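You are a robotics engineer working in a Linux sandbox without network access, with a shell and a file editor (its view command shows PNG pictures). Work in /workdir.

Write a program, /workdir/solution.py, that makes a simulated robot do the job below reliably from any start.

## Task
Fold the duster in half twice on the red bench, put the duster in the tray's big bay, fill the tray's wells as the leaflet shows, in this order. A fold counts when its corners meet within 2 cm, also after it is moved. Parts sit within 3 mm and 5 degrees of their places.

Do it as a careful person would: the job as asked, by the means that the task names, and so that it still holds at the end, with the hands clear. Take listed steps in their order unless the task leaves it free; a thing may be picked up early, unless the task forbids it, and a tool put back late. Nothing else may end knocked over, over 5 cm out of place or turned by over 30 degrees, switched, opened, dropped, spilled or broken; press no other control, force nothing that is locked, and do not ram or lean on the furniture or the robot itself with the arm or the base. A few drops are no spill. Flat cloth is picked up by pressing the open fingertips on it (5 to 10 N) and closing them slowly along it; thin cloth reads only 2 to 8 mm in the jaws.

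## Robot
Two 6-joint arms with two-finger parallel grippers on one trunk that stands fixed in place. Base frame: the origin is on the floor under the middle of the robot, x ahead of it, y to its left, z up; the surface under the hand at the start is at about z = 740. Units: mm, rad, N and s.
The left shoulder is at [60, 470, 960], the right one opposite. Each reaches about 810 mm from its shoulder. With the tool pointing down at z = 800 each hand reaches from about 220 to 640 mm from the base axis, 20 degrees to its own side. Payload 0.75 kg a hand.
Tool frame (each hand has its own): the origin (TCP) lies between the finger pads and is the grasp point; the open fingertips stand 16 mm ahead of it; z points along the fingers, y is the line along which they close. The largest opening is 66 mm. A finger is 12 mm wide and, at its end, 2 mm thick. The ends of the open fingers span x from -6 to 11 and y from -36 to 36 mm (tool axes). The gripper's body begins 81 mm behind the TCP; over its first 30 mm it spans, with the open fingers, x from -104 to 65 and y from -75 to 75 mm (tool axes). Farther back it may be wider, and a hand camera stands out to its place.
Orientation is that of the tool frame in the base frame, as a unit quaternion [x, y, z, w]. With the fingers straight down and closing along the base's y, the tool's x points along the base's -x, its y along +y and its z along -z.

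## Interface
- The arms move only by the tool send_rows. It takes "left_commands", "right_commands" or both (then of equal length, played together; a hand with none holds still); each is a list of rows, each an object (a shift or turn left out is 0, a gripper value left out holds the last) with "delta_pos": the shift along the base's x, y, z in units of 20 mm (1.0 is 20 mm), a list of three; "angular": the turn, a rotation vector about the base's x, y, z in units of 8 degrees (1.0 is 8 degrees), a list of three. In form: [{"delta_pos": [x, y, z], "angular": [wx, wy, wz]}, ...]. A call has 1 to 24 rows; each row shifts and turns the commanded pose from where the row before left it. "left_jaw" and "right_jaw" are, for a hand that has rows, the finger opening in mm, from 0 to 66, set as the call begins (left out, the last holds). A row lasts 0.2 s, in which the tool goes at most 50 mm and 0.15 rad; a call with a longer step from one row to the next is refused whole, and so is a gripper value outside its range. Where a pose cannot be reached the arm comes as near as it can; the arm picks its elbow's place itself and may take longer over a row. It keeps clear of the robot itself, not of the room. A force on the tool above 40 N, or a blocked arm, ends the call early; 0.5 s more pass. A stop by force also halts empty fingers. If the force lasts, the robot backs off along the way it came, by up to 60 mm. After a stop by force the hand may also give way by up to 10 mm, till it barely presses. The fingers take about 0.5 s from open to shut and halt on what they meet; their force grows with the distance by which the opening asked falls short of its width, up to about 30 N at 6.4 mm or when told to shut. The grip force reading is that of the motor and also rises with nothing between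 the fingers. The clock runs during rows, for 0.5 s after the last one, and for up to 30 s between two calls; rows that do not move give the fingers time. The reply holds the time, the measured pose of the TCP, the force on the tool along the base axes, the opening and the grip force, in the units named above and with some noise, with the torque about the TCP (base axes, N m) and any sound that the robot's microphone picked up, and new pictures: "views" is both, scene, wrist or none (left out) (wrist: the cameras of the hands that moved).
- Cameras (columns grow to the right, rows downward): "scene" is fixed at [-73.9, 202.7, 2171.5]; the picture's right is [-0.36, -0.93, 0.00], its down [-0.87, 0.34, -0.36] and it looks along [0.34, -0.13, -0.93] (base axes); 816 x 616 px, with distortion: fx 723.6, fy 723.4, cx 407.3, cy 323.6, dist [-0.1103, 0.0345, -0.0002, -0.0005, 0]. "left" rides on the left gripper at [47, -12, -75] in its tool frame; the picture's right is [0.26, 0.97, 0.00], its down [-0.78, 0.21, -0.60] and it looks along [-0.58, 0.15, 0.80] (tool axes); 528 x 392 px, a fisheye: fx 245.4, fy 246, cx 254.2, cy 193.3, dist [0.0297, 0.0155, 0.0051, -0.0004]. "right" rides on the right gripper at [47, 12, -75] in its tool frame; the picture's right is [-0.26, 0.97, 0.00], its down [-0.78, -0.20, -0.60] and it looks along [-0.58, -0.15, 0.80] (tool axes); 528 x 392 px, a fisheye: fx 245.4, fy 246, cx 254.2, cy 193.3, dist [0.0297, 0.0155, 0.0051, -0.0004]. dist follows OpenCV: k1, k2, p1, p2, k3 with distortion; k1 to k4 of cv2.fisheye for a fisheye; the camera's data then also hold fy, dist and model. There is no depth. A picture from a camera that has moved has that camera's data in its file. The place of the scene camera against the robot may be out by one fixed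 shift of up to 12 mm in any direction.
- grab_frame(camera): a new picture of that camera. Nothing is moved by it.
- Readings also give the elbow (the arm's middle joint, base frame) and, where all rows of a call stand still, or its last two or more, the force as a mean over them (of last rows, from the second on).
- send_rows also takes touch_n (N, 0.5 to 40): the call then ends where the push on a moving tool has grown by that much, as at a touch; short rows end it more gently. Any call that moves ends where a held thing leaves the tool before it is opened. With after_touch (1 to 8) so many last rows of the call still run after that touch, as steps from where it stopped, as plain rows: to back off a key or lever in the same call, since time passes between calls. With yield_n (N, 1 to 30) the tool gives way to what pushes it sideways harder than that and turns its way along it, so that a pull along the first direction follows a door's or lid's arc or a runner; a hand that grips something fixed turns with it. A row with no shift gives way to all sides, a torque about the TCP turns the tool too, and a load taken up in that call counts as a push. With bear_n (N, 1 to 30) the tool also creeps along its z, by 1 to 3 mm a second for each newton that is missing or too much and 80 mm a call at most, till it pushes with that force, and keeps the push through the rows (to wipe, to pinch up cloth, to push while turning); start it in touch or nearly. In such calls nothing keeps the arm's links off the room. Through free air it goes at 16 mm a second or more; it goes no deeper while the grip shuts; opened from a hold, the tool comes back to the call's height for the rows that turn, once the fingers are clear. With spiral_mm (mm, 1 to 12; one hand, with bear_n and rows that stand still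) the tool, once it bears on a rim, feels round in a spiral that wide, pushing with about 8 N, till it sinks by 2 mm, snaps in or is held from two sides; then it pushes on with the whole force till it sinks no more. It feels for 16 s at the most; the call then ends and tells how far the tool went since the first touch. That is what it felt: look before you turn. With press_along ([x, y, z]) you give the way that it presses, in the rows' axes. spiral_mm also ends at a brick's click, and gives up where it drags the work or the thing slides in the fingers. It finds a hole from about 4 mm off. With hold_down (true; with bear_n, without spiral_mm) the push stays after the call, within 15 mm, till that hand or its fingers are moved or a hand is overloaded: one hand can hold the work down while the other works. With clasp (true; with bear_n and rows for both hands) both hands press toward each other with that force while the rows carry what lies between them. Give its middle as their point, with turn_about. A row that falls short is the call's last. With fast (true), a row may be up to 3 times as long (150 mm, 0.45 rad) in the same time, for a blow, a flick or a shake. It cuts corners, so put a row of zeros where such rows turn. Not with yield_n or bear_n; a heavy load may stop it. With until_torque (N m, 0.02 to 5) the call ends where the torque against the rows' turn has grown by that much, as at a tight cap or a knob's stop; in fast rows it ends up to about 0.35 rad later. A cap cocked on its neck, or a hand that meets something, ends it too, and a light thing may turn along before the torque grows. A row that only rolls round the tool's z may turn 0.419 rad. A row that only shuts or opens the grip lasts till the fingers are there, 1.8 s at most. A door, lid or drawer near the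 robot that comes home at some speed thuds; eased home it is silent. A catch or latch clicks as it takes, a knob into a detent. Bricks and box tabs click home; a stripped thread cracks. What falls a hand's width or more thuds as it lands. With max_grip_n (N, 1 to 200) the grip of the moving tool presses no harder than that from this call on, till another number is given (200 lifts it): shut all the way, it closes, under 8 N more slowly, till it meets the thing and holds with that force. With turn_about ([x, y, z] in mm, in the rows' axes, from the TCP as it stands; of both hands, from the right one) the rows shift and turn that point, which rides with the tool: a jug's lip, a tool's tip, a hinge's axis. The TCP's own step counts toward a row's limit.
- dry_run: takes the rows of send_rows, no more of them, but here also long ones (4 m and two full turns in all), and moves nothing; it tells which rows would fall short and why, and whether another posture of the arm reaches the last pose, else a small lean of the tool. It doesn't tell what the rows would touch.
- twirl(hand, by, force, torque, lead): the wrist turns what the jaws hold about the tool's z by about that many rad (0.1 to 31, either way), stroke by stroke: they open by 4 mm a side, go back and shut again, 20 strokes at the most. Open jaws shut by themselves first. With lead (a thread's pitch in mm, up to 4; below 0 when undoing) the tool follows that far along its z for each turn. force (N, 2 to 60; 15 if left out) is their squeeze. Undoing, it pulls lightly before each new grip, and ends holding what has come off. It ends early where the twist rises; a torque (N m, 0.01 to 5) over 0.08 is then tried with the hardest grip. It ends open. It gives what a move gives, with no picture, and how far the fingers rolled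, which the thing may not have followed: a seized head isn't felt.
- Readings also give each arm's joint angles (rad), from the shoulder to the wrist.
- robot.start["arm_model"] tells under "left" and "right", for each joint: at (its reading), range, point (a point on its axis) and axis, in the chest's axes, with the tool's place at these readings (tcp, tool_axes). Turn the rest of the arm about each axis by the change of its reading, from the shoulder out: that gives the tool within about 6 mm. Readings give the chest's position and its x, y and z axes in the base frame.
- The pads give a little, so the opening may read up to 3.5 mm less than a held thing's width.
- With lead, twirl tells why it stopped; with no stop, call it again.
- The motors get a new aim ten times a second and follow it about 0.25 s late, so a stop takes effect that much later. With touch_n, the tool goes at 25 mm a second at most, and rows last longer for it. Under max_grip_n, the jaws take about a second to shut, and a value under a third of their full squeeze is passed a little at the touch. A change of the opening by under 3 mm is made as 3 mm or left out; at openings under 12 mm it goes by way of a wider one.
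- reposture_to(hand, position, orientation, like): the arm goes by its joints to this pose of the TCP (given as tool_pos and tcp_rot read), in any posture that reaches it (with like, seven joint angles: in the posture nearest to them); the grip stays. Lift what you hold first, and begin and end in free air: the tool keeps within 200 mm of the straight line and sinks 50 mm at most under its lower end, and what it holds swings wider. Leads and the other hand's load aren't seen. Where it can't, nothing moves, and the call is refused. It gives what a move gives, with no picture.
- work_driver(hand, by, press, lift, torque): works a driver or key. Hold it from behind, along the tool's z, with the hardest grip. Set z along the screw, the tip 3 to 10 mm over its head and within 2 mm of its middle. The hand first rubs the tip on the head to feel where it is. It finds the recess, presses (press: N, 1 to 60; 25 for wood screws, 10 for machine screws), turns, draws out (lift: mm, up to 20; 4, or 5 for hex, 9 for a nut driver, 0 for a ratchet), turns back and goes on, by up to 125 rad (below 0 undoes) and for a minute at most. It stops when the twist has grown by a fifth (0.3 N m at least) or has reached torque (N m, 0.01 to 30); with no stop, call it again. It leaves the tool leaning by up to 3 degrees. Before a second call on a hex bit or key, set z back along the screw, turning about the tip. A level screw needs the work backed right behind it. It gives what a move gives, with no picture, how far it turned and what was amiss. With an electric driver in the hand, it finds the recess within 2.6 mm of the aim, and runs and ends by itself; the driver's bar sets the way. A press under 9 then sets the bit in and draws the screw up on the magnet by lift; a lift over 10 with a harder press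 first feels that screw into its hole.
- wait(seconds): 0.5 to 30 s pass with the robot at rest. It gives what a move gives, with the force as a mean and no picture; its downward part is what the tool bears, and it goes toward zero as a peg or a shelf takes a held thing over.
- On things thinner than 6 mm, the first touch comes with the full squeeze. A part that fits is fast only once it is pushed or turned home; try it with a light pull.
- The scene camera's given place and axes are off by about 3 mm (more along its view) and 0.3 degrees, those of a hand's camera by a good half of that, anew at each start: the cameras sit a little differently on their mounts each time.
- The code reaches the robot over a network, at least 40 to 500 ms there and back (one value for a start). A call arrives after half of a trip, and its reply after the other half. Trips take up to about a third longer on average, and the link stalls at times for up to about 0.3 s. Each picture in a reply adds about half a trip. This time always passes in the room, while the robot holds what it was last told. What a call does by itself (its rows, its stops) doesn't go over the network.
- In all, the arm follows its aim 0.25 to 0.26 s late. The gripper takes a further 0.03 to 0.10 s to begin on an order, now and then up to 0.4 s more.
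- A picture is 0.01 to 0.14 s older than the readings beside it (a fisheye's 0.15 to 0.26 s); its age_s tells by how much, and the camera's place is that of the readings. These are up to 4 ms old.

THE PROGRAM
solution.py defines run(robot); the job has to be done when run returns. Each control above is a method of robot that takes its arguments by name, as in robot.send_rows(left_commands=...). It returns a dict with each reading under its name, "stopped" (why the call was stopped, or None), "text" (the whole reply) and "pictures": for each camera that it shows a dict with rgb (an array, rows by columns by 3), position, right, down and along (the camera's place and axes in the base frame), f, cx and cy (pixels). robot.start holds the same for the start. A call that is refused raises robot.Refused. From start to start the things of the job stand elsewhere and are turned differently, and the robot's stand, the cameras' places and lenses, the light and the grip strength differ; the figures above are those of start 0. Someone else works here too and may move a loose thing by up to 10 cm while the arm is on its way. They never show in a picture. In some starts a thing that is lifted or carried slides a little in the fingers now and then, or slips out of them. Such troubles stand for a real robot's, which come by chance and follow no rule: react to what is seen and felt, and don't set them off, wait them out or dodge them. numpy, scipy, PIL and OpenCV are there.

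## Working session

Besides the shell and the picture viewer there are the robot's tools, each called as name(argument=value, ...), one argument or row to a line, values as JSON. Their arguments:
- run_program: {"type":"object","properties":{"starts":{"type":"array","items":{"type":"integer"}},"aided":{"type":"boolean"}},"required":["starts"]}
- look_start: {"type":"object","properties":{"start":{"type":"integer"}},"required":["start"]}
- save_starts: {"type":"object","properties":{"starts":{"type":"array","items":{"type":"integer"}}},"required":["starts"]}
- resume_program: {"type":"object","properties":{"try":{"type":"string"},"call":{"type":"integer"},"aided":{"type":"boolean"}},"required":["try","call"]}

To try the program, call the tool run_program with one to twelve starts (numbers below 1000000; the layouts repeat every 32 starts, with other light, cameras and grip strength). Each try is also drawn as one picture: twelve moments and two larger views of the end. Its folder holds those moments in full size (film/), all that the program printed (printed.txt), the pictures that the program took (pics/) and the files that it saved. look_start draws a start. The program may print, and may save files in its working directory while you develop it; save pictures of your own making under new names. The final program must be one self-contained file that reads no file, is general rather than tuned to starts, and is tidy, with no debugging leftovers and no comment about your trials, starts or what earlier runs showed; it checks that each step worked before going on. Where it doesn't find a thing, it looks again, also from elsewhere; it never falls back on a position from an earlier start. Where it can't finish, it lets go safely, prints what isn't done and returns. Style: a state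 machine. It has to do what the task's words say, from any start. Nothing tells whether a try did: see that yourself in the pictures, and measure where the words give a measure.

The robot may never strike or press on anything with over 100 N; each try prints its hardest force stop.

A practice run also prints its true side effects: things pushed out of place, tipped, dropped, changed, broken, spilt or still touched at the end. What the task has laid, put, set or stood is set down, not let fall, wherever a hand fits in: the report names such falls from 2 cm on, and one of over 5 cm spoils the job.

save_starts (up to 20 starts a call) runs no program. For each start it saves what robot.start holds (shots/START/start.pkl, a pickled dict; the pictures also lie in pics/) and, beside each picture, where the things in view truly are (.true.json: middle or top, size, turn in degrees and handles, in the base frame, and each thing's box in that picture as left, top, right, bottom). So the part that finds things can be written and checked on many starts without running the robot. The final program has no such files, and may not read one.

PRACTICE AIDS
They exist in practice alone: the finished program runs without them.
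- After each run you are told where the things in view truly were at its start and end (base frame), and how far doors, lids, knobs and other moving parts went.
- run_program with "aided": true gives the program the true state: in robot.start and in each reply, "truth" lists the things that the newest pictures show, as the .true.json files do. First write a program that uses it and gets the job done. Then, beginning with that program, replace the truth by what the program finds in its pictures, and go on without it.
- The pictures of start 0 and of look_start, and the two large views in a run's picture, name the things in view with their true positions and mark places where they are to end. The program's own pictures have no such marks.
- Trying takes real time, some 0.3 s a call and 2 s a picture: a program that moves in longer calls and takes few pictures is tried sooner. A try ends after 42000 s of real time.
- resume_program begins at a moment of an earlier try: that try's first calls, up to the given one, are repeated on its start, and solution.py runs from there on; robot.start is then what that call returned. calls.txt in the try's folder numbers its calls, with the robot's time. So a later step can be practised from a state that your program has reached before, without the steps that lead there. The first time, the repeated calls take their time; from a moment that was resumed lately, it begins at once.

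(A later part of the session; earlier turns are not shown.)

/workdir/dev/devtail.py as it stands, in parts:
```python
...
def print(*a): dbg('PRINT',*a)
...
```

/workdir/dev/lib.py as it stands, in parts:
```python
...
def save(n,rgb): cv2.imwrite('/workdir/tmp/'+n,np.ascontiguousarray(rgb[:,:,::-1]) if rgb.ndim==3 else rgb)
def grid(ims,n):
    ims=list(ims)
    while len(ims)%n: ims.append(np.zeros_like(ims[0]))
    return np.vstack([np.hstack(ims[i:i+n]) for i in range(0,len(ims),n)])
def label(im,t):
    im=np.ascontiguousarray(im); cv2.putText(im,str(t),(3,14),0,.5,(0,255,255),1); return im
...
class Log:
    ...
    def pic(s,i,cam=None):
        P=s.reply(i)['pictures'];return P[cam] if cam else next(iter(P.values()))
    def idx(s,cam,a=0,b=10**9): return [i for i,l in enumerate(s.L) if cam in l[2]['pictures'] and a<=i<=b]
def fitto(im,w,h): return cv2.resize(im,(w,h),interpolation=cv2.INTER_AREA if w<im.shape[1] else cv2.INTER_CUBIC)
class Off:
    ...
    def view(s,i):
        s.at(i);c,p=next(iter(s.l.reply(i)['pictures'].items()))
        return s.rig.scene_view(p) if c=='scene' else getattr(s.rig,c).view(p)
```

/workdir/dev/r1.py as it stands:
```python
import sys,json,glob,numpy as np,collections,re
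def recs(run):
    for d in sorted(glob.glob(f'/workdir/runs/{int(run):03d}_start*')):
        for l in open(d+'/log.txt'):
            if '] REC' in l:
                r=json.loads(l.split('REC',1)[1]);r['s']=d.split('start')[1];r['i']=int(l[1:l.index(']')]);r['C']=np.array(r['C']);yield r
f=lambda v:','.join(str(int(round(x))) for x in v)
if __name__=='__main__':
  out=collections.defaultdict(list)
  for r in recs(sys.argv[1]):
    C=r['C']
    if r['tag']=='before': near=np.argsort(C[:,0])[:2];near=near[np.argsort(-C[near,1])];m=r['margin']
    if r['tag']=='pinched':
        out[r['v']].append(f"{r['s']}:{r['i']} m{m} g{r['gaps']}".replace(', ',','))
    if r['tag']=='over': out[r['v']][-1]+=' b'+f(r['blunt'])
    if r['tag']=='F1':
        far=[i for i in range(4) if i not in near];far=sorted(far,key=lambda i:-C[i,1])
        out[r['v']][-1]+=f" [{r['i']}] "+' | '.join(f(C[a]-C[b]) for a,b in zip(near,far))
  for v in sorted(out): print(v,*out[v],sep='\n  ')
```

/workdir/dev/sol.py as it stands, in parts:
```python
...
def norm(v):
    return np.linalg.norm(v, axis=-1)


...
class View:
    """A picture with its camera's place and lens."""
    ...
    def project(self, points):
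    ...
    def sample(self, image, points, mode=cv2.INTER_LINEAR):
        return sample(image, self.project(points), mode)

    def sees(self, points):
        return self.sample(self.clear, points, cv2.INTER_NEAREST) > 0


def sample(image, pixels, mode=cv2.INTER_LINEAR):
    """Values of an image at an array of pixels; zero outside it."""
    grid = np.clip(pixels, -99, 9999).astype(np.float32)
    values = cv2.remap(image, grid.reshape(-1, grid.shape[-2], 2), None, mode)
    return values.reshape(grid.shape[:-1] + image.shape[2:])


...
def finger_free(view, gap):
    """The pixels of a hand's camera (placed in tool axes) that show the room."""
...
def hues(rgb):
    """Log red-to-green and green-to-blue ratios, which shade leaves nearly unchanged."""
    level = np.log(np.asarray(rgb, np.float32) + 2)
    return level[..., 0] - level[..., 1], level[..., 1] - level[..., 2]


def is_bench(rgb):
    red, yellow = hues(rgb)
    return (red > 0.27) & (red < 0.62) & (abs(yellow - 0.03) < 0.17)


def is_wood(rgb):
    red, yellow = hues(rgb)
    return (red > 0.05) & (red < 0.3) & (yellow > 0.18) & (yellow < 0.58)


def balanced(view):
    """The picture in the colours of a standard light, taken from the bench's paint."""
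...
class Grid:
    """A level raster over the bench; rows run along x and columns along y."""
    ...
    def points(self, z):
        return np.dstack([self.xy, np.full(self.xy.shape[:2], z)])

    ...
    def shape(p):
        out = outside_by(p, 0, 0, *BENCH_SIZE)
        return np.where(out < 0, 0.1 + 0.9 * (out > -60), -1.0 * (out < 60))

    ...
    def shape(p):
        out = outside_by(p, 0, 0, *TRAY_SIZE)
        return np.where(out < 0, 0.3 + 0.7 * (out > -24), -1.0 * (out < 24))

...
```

```bash
cd /workdir/dev; cat > r12.py <<'E'
# state sequence
import sys,glob,re
ab=dict(survey='',find_parts='P',read_duster='',clear_lane='',shake_out='K',spread='s',fold_once='1',check_strip='',fold_again='2',smooth='w',check_packet='',stow='T',check_bay='',next_part='',hand_over='h',seat='S',check_wells='W',unfold='U')
import collections;tr=collections.Counter()
for d in sorted(glob.glob(f'/workdir/runs/{int(sys.argv[1]):03d}_start*')):
    o=''
    for l in open(d+'/log.txt'):
        w=l.split()
        if len(w)>2 and w[1]=='STATE': o+=ab.get(w[2],'?')+(f'({w[-1]}) ' if w[2]=='stow' else '')
        if len(w)>2 and w[1]=='UNFOLD' and w[2]!='-1': o+='u'+w[2]+'.'
        if len(w)>2 and w[1]=='PRINT': o+='!';tr[' '.join(w[2:])[:90]]+=1
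    print(d.split('start')[1],o[:150])
for k,v in tr.most_common(): print(v,k)
E
python3 r12.py 055; cat > r13.py <<'E'
from r1 import *
line='';G=lambda C,o:'|'.join(f(C[k]-C[o[0]]) for k in o[1:])+f'={round(np.linalg.norm(C[:,None]-C,axis=-1).max())}'
for r in recs(sys.argv[1]):
    C=r['C'];t=r['tag']
    if t=='before':
        near=np.argsort(C[:,0])[:2];near=near[np.argsort(-C[near,1])]
        far=sorted([i for i in range(4) if i not in near],key=lambda i:-C[i,1]);o=[far[0],near[0],near[1],far[1]]
    if t=='strip': print(line);line=f"{r['s']}:{r['i']} "+f(C[o[1]]-C[o[0]])+'|'+f(C[o[2]]-C[o[3]])
    if t=='over' and 'gaps' in r: line+=' g'+f(np.array(r['gaps'])*10)
    if t=='F2': line+=' '+' '.join(f'{k}{v}' for k,v in r.items() if k not in('tag','C','s','i'))
    if t=='X': line+=f" X{r['i']} "+G(C,o)+' b'+f(r['box']);X=C
    if t=='Xs': line+=f" v{r['v']} g{r['g']}"
    if t=='near': line+=f" N{r['i']} "+G(C,o)
print(line)
E
python3 r13.py 055
```

```text
100 PsK12!ss!s12wT(750) Ku1.!sKu0.!sKsss12wT(1341) !
101 !!!!!!!!!!!!!!!!!!!!!!!!!!!!!!!!!!!!!!!!!!!!!!!!!!!!!!!!!!!!!!!!!!!!!!!!!!!!!!!!!!!!!!!!!!!!!!!!!!!!!
102 PsK12!sKsss12wT(871) !Ku2.!sKu2.!sKu0.sKsKs!!
103 PsK12wT(477) !Ku2.!sKu1.!sKu0.!sK!sK!sK!sK!sK!sK12wT(1164) !
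104 PsKs!s!s!s!s!s!Ks!s!s!s!s!s!K12wT(1126) !!
105 P!PsK12wT(582) !Ku0.!sK12wT(1093) !
106 PsK12wT(427) Ku2.!sK12wT(828) Ku1.s!sK!sKs12wT(1471) !
107 PsK12wT(490) !Ku1.!sKu1.!sKu0.!sK!sKu2.12wT(1006) Ku1.12wT(1322) !
108 PsK!sKsK!sK12wT(772) Ku2.!sKsK!sK!sK!sK!
109 PsK!sK!sKs12wT(561) Ku0.!sK12wT(944) !Ku0.!sK12!s1!!
110 PsK12wT(518) Ku1.!sKu2.!sKu1.!sKu2.!sKu2.!sK!sK!sK!sKs!s!s12wT(1427) !!
111 PsK1!s12wT(494) Ku1.sK12wT(958) Ku1.sK!sK12wT(1475) !!
100 survey: the bench and the tray were not found
13 spread: the duster's edge is not where it should be
12 Not done: the duster is not folded and in the big bay; the beeswax tin is not in its well;
10 shake_out: the right hand does not hold the duster
9 shake_out: the left hand can't get at the duster's corner
7 shake_out: the left hand does not hold the duster
6 stow: the duster could not be drawn into the tray
6 shake_out: the right hand can't get at the duster's corner
3 spread: the right hand does not hold the duster
2 fold_again: the duster's edge is not where it should be
2 shake_out: the duster trails no corner
2 stow: the right hand does not hold the duster
2 shake_out: the duster could not be lifted
2 shake_out: the hands have no room to hold the duster there
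1 fold_again: the hands have no room to hold the duster there
1 spread: the left hand does not hold the duster
1 clear_lane: the left hand has no way to grasp the beeswax tin
1 fold_once: the duster's trailing hem did not lie flat
1 fold_once: the left hand does not hold the duster

100:236 2,2,2|-5,18,3
100:348 0,-2,5|-8,13,1 g24,18 h-2 l27 X400 0,-1,1|-6,0,6|4,0,17=17 b161,164 v2 g4.3 N427 1,-1,1|-4,-1,6|8,-1,18=20
100:619 15,-5,25|-13,18,4 g31,15 h-2 l27 X674 9,12,0|-20,16,0|7,6,25=38 b170,178
102:240 15,3,7|-7,7,0 g43,19
102:414 7,12,3|-15,8,-6 g25,19 h-2 l27 X466 2,12,4|11,20,4|14,16,6=23 b161,163 v3 g2.2
103:220 -2,3,1|-15,8,0 g22,83 h-2 l27 X280 1,7,0|-7,6,5|12,-5,16=25 b164,166
103:556 -5,0,1|-20,10,8 g27,31 h-2 l27 X609 14,19,0|19,28,0|-3,8,10=34 b156,174 v1 g2.2 N639 -9,11,-13|-45,11,-13|-104,-22,-13=107
104:510 -1,-6,-4|-14,3,-2 g20,18 h-2 l21 X568 -1,-6,0|7,16,7|19,21,9=35 b161,170 v3 g3.9
105:209 11,0,3|-8,10,0 g24,19 h1 l21 X263 8,1,0|4,24,7|12,18,11=25 b159,172 v3 g2.2
105:424 8,-16,8|0,9,3 g24,29 h-2 l27 X477 14,-15,2|2,1,7|2,-7,12=21 b162,164 v1 g2.4 N504 15,-13,3|1,0,14|2,-8,18=22
106:193 8,-3,1|-4,4,2 g29,20 h1 l21 X244 2,-2,1|5,16,12|6,9,15=21 b166,172 v3 g7.7 N283 4,1,0|-2,19,12|-2,5,16=23
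106:384 1,-7,4|12,7,3 g21,23 h1 l27 X443 3,3,0|3,5,11|-1,3,11=12 b160,165 v3 g8.6 N478 2,3,3|5,-2,17|-7,-18,15=26
106:684 -2,-5,-3|10,11,2 g23,17 h1 l21 X736 1,-4,0|9,-6,7|9,-4,16=19 b163,165 v1 g2.3 N764 2,-4,-1|13,-6,12|12,-5,19=23
107:249 10,4,2|-13,12,4 g22,19 h-2 l27 X302 6,6,0|-9,1,2|10,4,11=21 b160,171 v3 g8.0
107:498 1,-7,19|1,5,5 g45,86 h-2 l21 X559 -2,-1,8|1,-3,13|2,-9,16=18 b162,163 v1 g2.9 N586 0,-1,9|3,-2,14|5,-8,16=19
107:672 14,-1,2|0,11,18 g22,19 h-2 l27 X725 9,3,1|-3,4,2|3,3,18=18 b161,163 v1 g2.2 N753 8,1,2|-1,2,5|5,-2,20=21
108:333 6,-1,6|-11,13,-1 g21,21 h-2 l21 X390 3,-1,1|6,23,5|16,7,20=27 b162,166 v1 g4.9 N417 4,-1,1|14,22,7|26,4,21=34
109:277 8,0,6|-4,4,5 g29,21 h1 l27 X330 4,1,0|-5,23,2|-1,21,3=24 b163,175
109:455 10,-7,0|-5,11,23 g23,21 h-2 l27 X515 3,-2,1|-10,3,-1|0,-1,10=15 b159,170 v3 g3.6
109:647 6,9,-1|6,17,-5
110:241 6,1,2|-14,14,1 g21,25 h1 l27 X293 7,3,0|-9,5,7|5,0,18=19 b159,171 v2 g2.1 N327 7,2,0|-3,-1,12|9,0,19=21
110:639 4,-5,3|6,22,22 g17,34 h-2 l21 X696 -3,0,0|1,9,0|-1,-13,19=29 b161,167 v3 g2.1
111:208 11,2,1|3,4,4 g23,33 h1 l27 X264 3,8,0|3,4,9|-5,2,8=13 b163,164 v3 g2.3 N296 1,4,0|2,-1,11|-20,-23,11=36
111:432 4,0,8|23,30,-5 g20,43 h-2 l27 X486 8,8,6|14,-11,16|5,-6,11=24 b163,163 v3 g2.3 N515 2,4,8|11,-16,14|4,-13,9=24
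111:677 10,4,1|-15,2,8 g20,26 h1 l27 X732 1,3,1|16,6,4|20,0,21=29 b159,160
```

```bash
cd /workdir/dev; cat > v10.py <<'E'
# v10.py run tag a start[.k] : peeks
import sys
from lib import *
ims=[]
for st in sys.argv[4:]:
    st,_,k=st.partition('.');l=Log(sys.argv[1],st)
    S=[s for s in l.S if s[2]=='peek' and s[5]==sys.argv[2] and s[6]==int(sys.argv[3])]
    for s in ([S[int(k)]] if k else S):
        C=s[4];ims.append(label(fitto(l.pic(s[0])['rgb'][60:300,135:400],265,240),f'{st}:{s[0]} ={np.linalg.norm(C[:,None]-C,axis=-1).max():.0f} z{np.ptp(C[:,2]):.0f}'))
save('a.png',np.uint8(np.clip(grid(ims,6)*1.25,0,255)))
E
python3 v10.py 055 X 0 100 103 105 106 107 108 109 110 111.2
```

```text
(no output)
```

View /workdir/tmp/a.png

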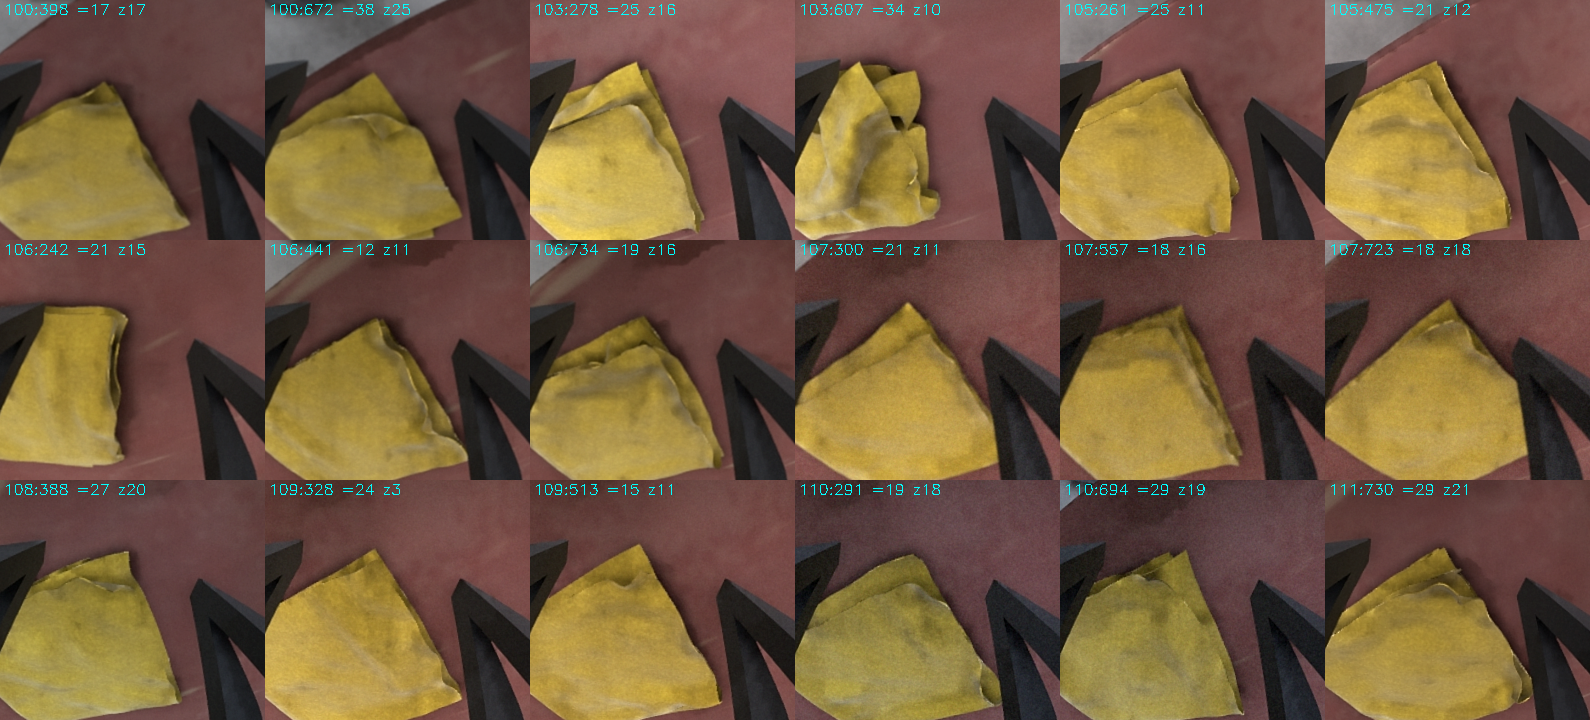

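```bash
cd /workdir/dev; cat > r14.py <<'E'
from r1 import *
rows=[];F1=[]
for run in sys.argv[1:]:
  for r in recs(run):
    C=r['C'];t=r['tag']
    if t=='before':
        near=np.argsort(C[:,0])[:2];near=near[np.argsort(-C[near,1])];stage=1
        far=sorted([i for i in range(4) if i not in near],key=lambda i:-C[i,1]);o=[far[0],near[0],near[1],far[1]];d={}
    C=C[o];r['C']=C
    if t=='strip':
        stage=2;e=np.array(d['over1']['ends']);O=d['over1']['C'];F1.append(np.r_[(e[0]-O[0])[:2],(e[1]-O[3])[:2],(C[0]-O[0])[:2],(C[3]-O[3])[:2],C[1]-C[0],C[2]-C[3],np.linalg.norm(C[0]-C[3]),np.linalg.norm(C[1]-C[2])])
    d[t+str(stage)]=r
    if t=='X':
        O,D,F=d['over2'],d['down22'],d['F22'];tip=np.array(D['tips'][0])
        print(f"{r['s']}:{r['i']} seenerr",f((O['ends']-(O['C'][0]+O['C'][1])/2)[:2]),'Amove',f((D['C'][0]-O['C'][0])[:2]),f((F['C'][0]-D['C'][0])[:2]),'tipz',f(np.array(D['tips'])[:,2]-740),'CD@tip',f(D['C'][2]-tip),f(D['C'][3]-tip),'->',f(C[2]-C[0]),f(C[3]-C[0]))
F1=np.array(F1);np.set_printoptions(precision=1,suppress=True,linewidth=160);print('seenA seenD moveA moveD B-A C-D |AD| |BC|');print(np.median(F1,0));print(F1.std(0))
E
python3 r14.py 054 055
```

```text
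69:223 seenerr 5,2 Amove 0,0 -1,32 tipz 18,18 CD@tip -39,-4,0 -35,-4,-7 -> -2,3,8 1,-6,11
70:284 seenerr -8,-2 Amove 0,0 1,41 tipz 18,18 CD@tip -28,-4,-4 -27,-7,-6 -> 0,-3,8 -1,-6,11
71:270 seenerr -3,4 Amove -2,4 5,45 tipz 16,17 CD@tip -30,-2,9 -30,-4,2 -> 1,21,7 2,-2,17
75:278 seenerr 1,2 Amove 1,-1 -1,39 tipz 17,15 CD@tip -40,-5,-2 -33,-3,-8 -> -2,4,5 3,0,12
77:285 seenerr -7,0 Amove 0,0 -1,1 tipz 17,17 CD@tip -30,2,18 136,-86,5 -> -1,27,-1 166,-110,2
78:402 seenerr -2,12 Amove -1,2 -2,38 tipz 18,19 CD@tip -21,2,24 -20,-1,17 -> 1,8,2 -4,-9,4
80:230 seenerr 1,7 Amove 0,0 3,39 tipz 17,18 CD@tip -37,2,19 -28,-7,-7 -> -3,-3,4 3,-20,19
81:350 seenerr 15,9 Amove 0,4 -2,26 tipz 18,18 CD@tip -24,-3,-3 -24,-3,-8 -> 19,24,13 6,-3,10
82:241 seenerr -7,0 Amove 0,-1 0,37 tipz 17,10 CD@tip -29,-1,2 -25,2,-5 -> -1,5,7 1,3,13
83:345 seenerr 0,1 Amove 0,1 4,36 tipz 16,17 CD@tip -36,3,21 -30,-19,0 -> -7,-14,2 -7,-14,7
84:217 seenerr -2,1 Amove 0,0 0,43 tipz 19,16 CD@tip -37,-11,13 -33,-8,0 -> -9,-7,3 -6,-12,12
87:244 seenerr 3,-1 Amove -1,-2 0,45 tipz 13,19 CD@tip -28,10,25 -24,8,16 -> -1,15,1 -8,1,5
100:400 seenerr 0,-1 Amove -1,-1 0,26 tipz 18,23 CD@tip -38,6,8 -9,2,-6 -> -6,0,6 4,0,17
100:674 seenerr -5,4 Amove 1,2 0,46 tipz 15,11 CD@tip -38,9,21 -22,-6,-7 -> -20,16,0 7,6,25
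102:466 seenerr 3,14 Amove -5,0 2,50 tipz 14,22 CD@tip -27,-4,3 -8,1,7 -> 11,20,4 14,16,6
103:280 seenerr 4,7 Amove 2,4 3,44 tipz 18,16 CD@tip -37,-2,-8 -19,0,-8 -> -7,6,5 12,-5,16
103:609 seenerr 2,4 Amove 0,5 2,49 tipz 11,18 CD@tip -26,9,16 -16,3,-5 -> 19,28,0 -3,8,10
104:568 seenerr 2,10 Amove -2,5 0,26 tipz 17,18 CD@tip -33,4,8 -12,-1,8 -> 7,16,7 19,21,9
105:263 seenerr -6,1 Amove -2,2 -1,38 tipz 19,17 CD@tip -37,5,14 -21,-5,-7 -> 4,24,7 12,18,11
105:477 seenerr -6,9 Amove -5,1 -1,44 tipz 18,23 CD@tip -34,-4,11 -16,-12,-7 -> 2,1,7 2,-7,12
106:244 seenerr -2,5 Amove 3,9 4,43 tipz 17,20 CD@tip -33,14,0 -27,10,-5 -> 5,16,12 6,9,15
106:443 seenerr 1,7 Amove -5,5 1,16 tipz 16,14 CD@tip -24,-5,2 -33,-10,-4 -> 3,5,11 -1,3,11
106:736 seenerr 4,11 Amove 0,9 4,34 tipz 15,20 CD@tip -19,7,14 -27,0,-2 -> 9,-6,7 9,-4,16
107:302 seenerr 2,4 Amove 0,0 -2,36 tipz 16,20 CD@tip -44,12,10 -26,-11,-2 -> -9,1,2 10,4,11
107:559 seenerr 3,4 Amove 1,-2 4,50 tipz 11,20 CD@tip -33,-3,6 -27,-7,-4 -> 1,-3,13 2,-9,16
107:725 seenerr -3,6 Amove -2,4 -1,0 tipz 16,18 CD@tip -36,-4,18 -24,-20,6 -> -3,4,2 3,3,18
108:390 seenerr -3,3 Amove -1,1 -1,40 tipz 19,14 CD@tip -35,1,13 -11,-8,-12 -> 6,23,5 16,7,20
109:330 seenerr -9,-3 Amove 0,0 1,49 tipz 20,12 CD@tip -24,6,27 -17,6,18 -> -5,23,2 -1,21,3
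109:515 seenerr -8,3 Amove 0,3 2,40 tipz 17,12 CD@tip -30,14,26 -11,6,11 -> -10,3,-1 0,-1,10
110:293 seenerr -3,2 Amove 0,1 3,49 tipz 17,11 CD@tip -22,-3,6 -20,-11,-3 -> -9,5,7 5,0,18
110:696 seenerr 0,5 Amove -1,19 5,41 tipz 18,16 CD@tip -6,2,37 -14,6,20 -> 1,9,0 -1,-13,19
111:264 seenerr -1,-3 Amove 0,0 0,1 tipz 19,19 CD@tip -23,-1,11 -34,-7,8 -> 3,4,9 -5,2,8
111:486 seenerr 7,5 Amove 0,2 3,40 tipz 17,14 CD@tip -27,1,-3 -27,2,6 -> 14,-11,16 5,-6,11
111:732 seenerr 10,11 Amove 0,4 -3,37 tipz 19,17 CD@tip -36,2,20 -19,-9,-5 -> 16,6,4 20,0,21
seenA seenD moveA moveD B-A C-D |AD| |BC|
[ -0.2  -2.2  -0.6   2.3  -4.    1.    0.    0.    6.   -1.    2.   -5.    8.    3.  312.1 301.1]
[3.6 2.6 3.7 4.1 2.5 1.5 3.6 1.1 6.  5.2 5.5 8.9 6.3 6.4 4.6 8.4]
```

```bash
cd /workdir/dev; sed -n '70,90p' lib.py; cat > v12.py <<'E'
# v12.py run st:Xindex : tail look with truth
import sys
from lib import *
from r1 import recs
ims=[]
for a in sys.argv[1:]:
    run,st,ix=a.split(':');o=Off(run,st);r=[r for r in recs(run) if r['s']==st and r['tag']=='over' and r['i']<int(ix)][-1]
    i=o.l.idx('left',0,r['i'])[-1];v=o.view(i);im=cv2.resize(v.rgb,None,fx=1.5,fy=1.5,interpolation=cv2.INTER_CUBIC)
    for p in v.project(r['C']): cv2.circle(im,tuple((p*1.5+.25).astype(int).tolist()),2,(0,0,255),-1)
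    cv2.circle(im,tuple((v.project(np.array(r['ends']))*1.5).astype(int).tolist()),4,(0,255,0),1)
    ims.append(label(im[100:400,220:620],f'{st}:{i}'))
save('a.png',grid(ims,4))
E
python3 v12.py 54:81:350 55:102:466 55:104:568 55:111:732 55:106:736 55:109:330 55:105:263 55:108:390
```

```text
        s.site=sol.Site(np.array(c[0]),np.array(c[1]))
    def at(s,i):
        while 'left_tool_pos' not in s.l.L[i][2]: i-=1
        for a in s.rig.arms: a.read(s.l.L[i][2]);a.resync()
    def view(s,i):
        s.at(i);c,p=next(iter(s.l.reply(i)['pictures'].items()))
        return s.rig.scene_view(p) if c=='scene' else getattr(s.rig,c).view(p)
```

View /workdir/tmp/a.png

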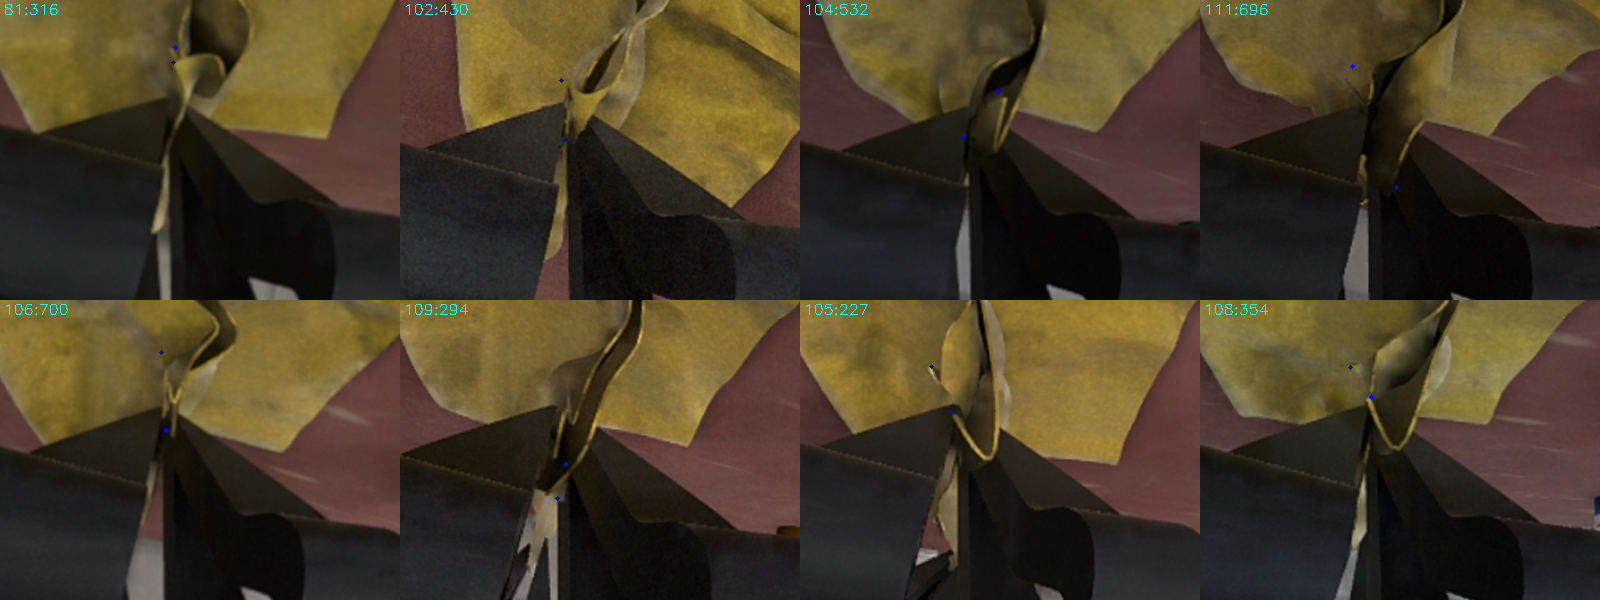

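```bash
cd /workdir/dev; sed -i 's/im\[100:400,220:620\]/im[0:280,300:700]/' v12.py; python3 v12.py 54:81:350 55:102:466 55:104:568 55:111:732 55:106:736 55:109:330 55:105:263 55:108:390
```

```text
(no output)
```

View /workdir/tmp/a.png

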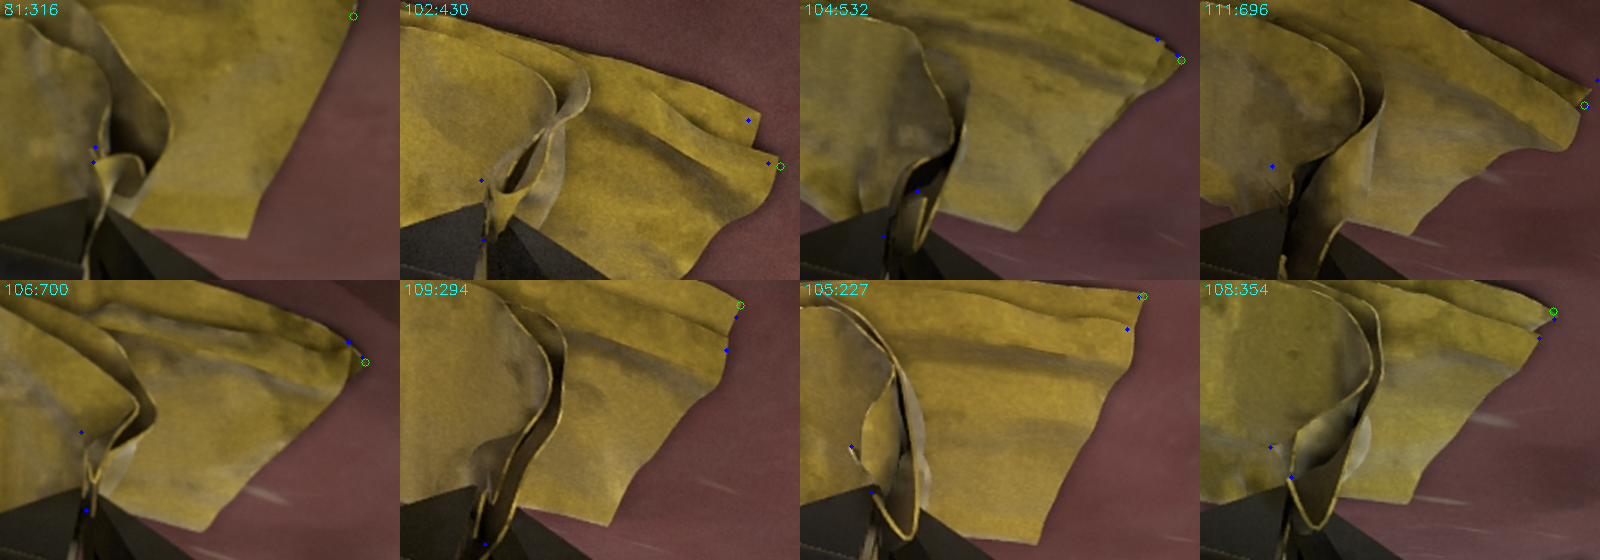

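```bash
cd /workdir/dev; head -5 /workdir/runs/055_start101/log.txt | cut -c1-300; sed -n '/^def find_bench/,/^def edge_images/p;/^def hues/,/^def line_edge/p' src/30_world.py src/25_mask.py; for s in 100 102 103 105 106 107 108 109 110 111; do awk -v s=$s '/UNFOLD [012]/{f=1;o=s" "$1" u"$3} f&&/pinched/{o=o" "$3} f&&/(PRINT|STATE)/{print o, $4,$5,$6,$7,$8,$9;f=0}' /workdir/runs/055_start$s/log.txt; done | cut -c1-70
```

```text
[0] STATE survey None call 0 t 0
[10] tray score 0.32
[10] coarse [630.  10.   0.] None
[20] tray score 0.16
[20] coarse [630.  10.   0.] None
def hues(rgb):
    """Log red-to-green and green-to-blue ratios, which shade leaves nearly unchanged."""
    level = np.log(np.asarray(rgb, np.float32) + 2)
    return level[..., 0] - level[..., 1], level[..., 1] - level[..., 2]


def is_bench(rgb):
    red, yellow = hues(rgb)
    return (red > 0.27) & (red < 0.62) & (abs(yellow - 0.03) < 0.17)


def is_wood(rgb):
    red, yellow = hues(rgb)
    return (red > 0.05) & (red < 0.3) & (yellow > 0.18) & (yellow < 0.58)


def balanced(view):
    """The picture in the colours of a standard light, taken from the bench's paint."""
    rgb = view.rgb.astype(np.float32)
    small = cv2.blur(rgb, (3, 3))[::4, ::4]
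    paint = small[is_bench(small) & (view.clear[::4, ::4] > 0) & (small[..., 0] > 45)]
    if len(paint) < 150:
        return rgb
    gain = np.array([100, 65, 63.5]) / np.median(paint, axis=0)
    level = gain.mean()
    return rgb * (np.clip(gain / level, 0.9, 1.1) * np.clip(level, 0.7, 1.45)).astype(np.float32)


def line_edge(a, b, normal, count, trim):
def find_bench(views):
    def shape(p):
        out = outside_by(p, 0, 0, *BENCH_SIZE)
        return np.where(out < 0, 0.1 + 0.9 * (out > -60), -1.0 * (out < 60))

    grid = Grid((0, 1300), (-1100, 1100), 10)
    evidence = colour_evidence(views, grid.points(BENCH_Z), is_bench)
    score, place = match_shape(grid, evidence, shape, 800, np.arange(-30, 31, 1.5) * DEG)
    return place if score > 0.25 else None


def find_tray(views):
    """The place of the tray, which lies with its wells toward the robot, or None."""
    def shape(p):
        out = outside_by(p, 0, 0, *TRAY_SIZE)
        return np.where(out < 0, 0.3 + 0.7 * (out > -24), -1.0 * (out < 24))

    grid = Grid((150, 1100), (-900, 900), 4)
    points = grid.points(TRAY_PLATE_Z - 6)
    evidence = 0.7 * colour_evidence(views, points, is_wood) - 0.3 * colour_evidence(views, points, is_bench)
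    score, place = match_shape(grid, evidence, shape, 244, np.arange(-90, 90, 2) * DEG)
    dbg("tray score", score)
    return place if score > 0.35 else None


def edge_images(view):
100 [428] u1 [0.0] the right hand does not hold
100 [443] u0 [3.4] the duster trails no corner 
102 [492] u2 [0.0] the left hand does not hold
102 [507] u2 [0.0] the left hand does not hold
102 [522] u0 [1.9] [1.9] [2.8] None call 569 t 1099 
103 [301] u2 [0.0] the left hand does not hold
103 [316] u1 [0.0] the left hand does not hold
103 [331] u0 [1.8] the right hand can't get at
105 [287] u0 [1.4] [1.7] [0.0] the left hand does not hold
106 [284] u2 [0.0] the right hand does not hold
106 [479] u1 [1.3] [1.6] [1.2] None call 526 t 1027 
107 [331] u1 [0.0] the left hand does not hold
107 [347] u1 [0.0] the left hand does not hold
107 [362] u0 [1.9] the right hand can't get at
107 [413] u2 [1.6] [1.9] [1.6] None call 459 t 840 
107 [587] u1 [1.9] [1.6] [1.3] None call 634 t 1174 
108 [418] u2 [0.0] the right hand does not hold
109 [331] u0 [1.7] [2.5] the left hand can't get at
109 [539] u0 [2.1] the left hand can't get at
110 [328] u1 [0.0] the right hand does not hold
110 [343] u2 [0.0] the right hand does not hold
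110 [358] u1 [0.0] the right hand does not hold
110 [373] u2 [0.0] the right hand does not hold
110 [388] u2 [0.0] the right hand does not hold
111 [297] u1 [1.7] [1.7] [2.3] None call 344 t 682 
111 [516] u1 [1.7] [1.0] [1.3] None call 562 t 1136 
```

```bash
cd /workdir/dev; cat > t10.py <<'E'
from lib import *
import sol
l=Log(55,101);ims=[]
for i in l.idx('scene',1,20)[:1]+l.idx('right',1,10)+l.idx('left',1,10)[:2]:
    rgb=l.pic(i)['rgb'];small=cv2.blur(rgb.astype(np.float32),(3,3))[::4,::4];r,y=sol.hues(small);m=(r>.2)&(abs(y)<.35)&(small[...,0]>45)
    print(i,np.median(small[m],0),np.median(r[m]),np.median(y[m]),sol.is_bench(small).mean(),m.mean())
    v=sol.View(l.pic(i));v.clear=np.ones(rgb.shape[:2],np.uint8);b=cv2.blur(sol.balanced(v),(3,3))
    ims.append(np.vstack([label(fitto(rgb,264,196),i),fitto(np.dstack([sol.is_bench(b),sol.is_wood(b),0*r.sum()+np.zeros(rgb.shape[:2])]).astype(np.uint8)*200,264,196)]))
save('a.png',np.hstack(ims))
E
python3 t10.py; sed -n '/^def colour_evidence/,/^def find_bench/p' src/30_world.py; grep -h "tray score" /workdir/runs/05[345]_start*/log.txt | awk '{print $4}' | sort | uniq -c | tr '\n' ' ' | sed 's/  */ /g'
```

```text
10 [87.89 61.   61.67] 0.3577006 -0.012422562 0.17121848739495799 0.16762159409218233
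3 [65.78 43.67 49.22] 0.3948655 -0.114804745 0.00015460729746444033 7.730364873222017e-05
6 [nan nan nan] nan nan 0.0 0.0
9 [nan nan nan] nan nan 0.0 0.0
2 [102.22  65.22  64.  ] 0.43755913 0.021577835 0.3523500309214595 0.36943413729128016
5 [103.56  66.11  64.56] 0.43929482 0.023347378 0.2737322201607916 0.2956864564007421
def colour_evidence(views, points, test):
    """Between 1 where all views show the colour at these points and -1 where none does."""
    seen = [view.sees(points) for view in views]
    votes = sum((2.0 * test(view.sample(cv2.blur(balanced(view), (3, 3)), points)) - 1) * sees
                for view, sees in zip(views, seen))
    return votes / np.maximum(np.sum(seen, axis=0), 1)


def find_bench(views):
 100 0.16 6 0.31 93 0.32 1 0.33 1 0.38 1 0.42 1 0.56 1 0.59 1 0.61 1 0.62 1 0.64 3 0.65 4 0.66 2 0.67 1 0.68 3 0.69 3 0.70 2 0.71 4 0.72 4 0.73 1 0.74 4 0.75 5 0.76 1 0.77 5 0.78 2 0.79 1 0.82 4 0.83 1 0.84 3 0.85 
numpy/_core/fromnumeric.py:3860: RuntimeWarning: Mean of empty slice.
  return _methods._mean(a, axis=axis, dtype=dtype,
numpy/_core/_methods.py:136: RuntimeWarning: invalid value encountered in divide
  ret = um.true_divide(
numpy/_core/_methods.py:144: RuntimeWarning: invalid value encountered in divide
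  ret = ret.dtype.type(ret / rcount)
```

View /workdir/tmp/a.png

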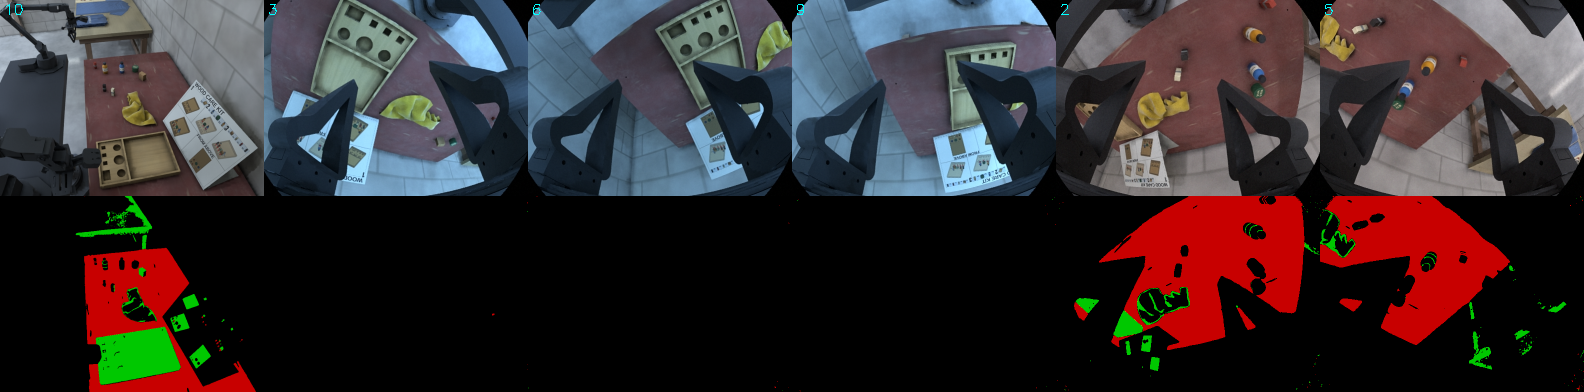

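```bash
cd /workdir/dev; cat > t11.py <<'E'
from lib import *
import sol,glob
P=sol.Grid((330,800),(-150,500),15).points(740).reshape(-1,3);P=np.r_[P,sol.Grid((330,800),(-640,-560),15).points(740).reshape(-1,3)]
for d in sorted(glob.glob('/workdir/runs/05[345]_start*')):
    run,st=d.split('/')[-1].split('_start');l=Log(run,st);o=st
    for c in ('scene','left','right'):
        H=[];I=l.idx(c,1,600)
        for i in I[::max(1,len(I)//14)]:
            v=sol.View(l.pic(i,c));v.clear=np.ones(v.rgb.shape[:2],np.uint8) if c=='scene' else sol.finger_free(v,66) if 0 else np.ones(v.rgb.shape[:2],np.uint8)
            s=v.sample(cv2.blur(v.rgb,(3,3)),P)[v.sees(P)].astype(float);r,y=sol.hues(s);m=(r-y*.7>.2)&(s[:,0]>40)
            if m.sum()>100: H.append((np.median(r[m]),np.median(y[m]),np.median(s[m,0])))
        H=np.array(H);o+=' | %.2f %.2f %3.0f ±%.2f %.2f'%(*np.median(H,0),*H.std(0)[:2]) if len(H) else ' | -'
    print(o)
E
python3 t11.py | sort -k11 | awk 'NR<=6||NR%3==0||NR>32'; sed -n '/^class View/,/def placed/p' src/10_geom.py; sed -n '/    def view/,/def bearing/p' src/20_arm.py; grep -n "\.rgb" src/*.py | cut -c1-140
```

```text
100 | 0.42 0.05  96 ±0.00 0.00 | 0.40 0.04  82 ±0.02 0.01 | 0.45 0.08 106 ±0.02 0.01
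110 | 0.39 -0.01  96 ±0.00 0.00 | 0.36 -0.03  84 ±0.02 0.00 | 0.37 -0.03  97 ±0.02 0.01
12 | 0.47 0.08  91 ±0.00 0.00 | 0.42 0.04  88 ±0.02 0.00 | 0.43 0.06 106 ±0.03 0.01
10 | 0.42 0.04  94 ±0.00 0.00 | 0.39 0.02  88 ±0.02 0.01 | 0.44 0.07 110 ±0.02 0.01
71 | 0.39 -0.02  76 ±0.00 0.00 | 0.46 0.02  89 ±0.02 0.01 | 0.39 -0.03  96 ±0.02 0.01
104 | 0.44 0.03  98 ±0.00 0.00 | 0.39 0.00  90 ±0.02 0.00 | 0.38 0.00 103 ±0.02 0.01
108 | 0.48 0.11  92 ±0.00 0.00 | 0.38 0.02  91 ±0.02 0.00 | 0.46 0.10 112 ±0.02 0.01
69 | 0.44 0.02  96 ±0.00 0.00 | 0.45 0.02  92 ±0.02 0.01 | 0.42 0.01 121 ±0.03 0.01
107 | 0.47 0.05 100 ±0.00 0.00 | 0.44 0.06  94 ±0.02 0.01 | 0.40 0.04 102 ±0.02 0.00
75 | 0.43 0.00  72 ±0.00 0.00 | 0.40 0.02  96 ±0.01 0.01 | 0.44 0.03 102 ±0.02 0.01
9 | 0.36 -0.02  88 ±0.00 0.00 | 0.39 0.00  98 ±0.02 0.01 | 0.38 -0.01  94 ±0.02 0.01
3 | 0.39 0.04  81 ±0.00 0.00 | 0.43 0.08 100 ±0.01 0.01 | 0.41 0.05  99 ±0.02 0.01
87 | 0.42 0.02  99 ±0.00 0.00 | 0.43 0.00 103 ±0.01 0.01 | 0.39 0.00 120 ±0.02 0.01
2 | 0.43 0.09 105 ±0.00 0.00 | 0.41 0.08 105 ±0.02 0.00 | 0.43 0.04 112 ±0.02 0.01
101 | 0.36 -0.02  93 ±0.00 0.00 | 0.44 0.01 108 ±0.00 0.00 | 0.09 -0.19  92 ±0.00 0.00
102 | 0.44 0.10  92 ±0.00 0.00 | 0.42 0.08 109 ±0.02 0.01 | 0.40 0.05 102 ±0.02 0.01
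0 | 0.41 0.02  97 ±0.00 0.00 | 0.37 0.00 111 ±0.02 0.01 | 0.43 0.03 110 ±0.02 0.01
82 | 0.42 0.00 103 ±0.00 0.00 | 0.58 0.08 115 ±0.01 0.01 | 0.42 0.00 110 ±0.01 0.00
class View:
    """A picture with its camera's place and lens."""

    def __init__(self, picture):
        self.rgb = np.ascontiguousarray(picture["rgb"])
        self.position = np.array(picture["position"], float)
        u, _, v = np.linalg.svd(np.array([picture[k] for k in ("right", "down", "along")]).T)
        self.axes = u @ v
        self.focal = np.array([picture["f"], picture.get("fy", picture["f"])], float)
        self.centre = np.array([picture["cx"], picture["cy"]], float)
        self.dist = np.array(picture.get("dist", np.zeros(5)), float)
        self.fisheye = picture.get("model") == "fisheye"
        self.clear = np.ones(self.rgb.shape[:2], np.uint8)
        self.maps = {}
        self.reading = None
        self.tool = None

    def placed(self, position, axes):
    def view(self, picture):
        view = View(picture)
        axes = view.axes @ self.mount[1].T
        view.reading = view.position - axes @ self.mount[0], axes, self.joints
        view.clear = finger_free(view.placed(*self.mount), self.gap)
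        return self.locate(view)

    def bearing(self, p):
src/10_geom.py:83:        self.rgb = np.ascontiguousarray(picture["rgb"])
src/10_geom.py:91:        self.clear = np.ones(self.rgb.shape[:2], np.uint8)
src/30_world.py:21:    rgb = view.rgb.astype(np.float32)
```

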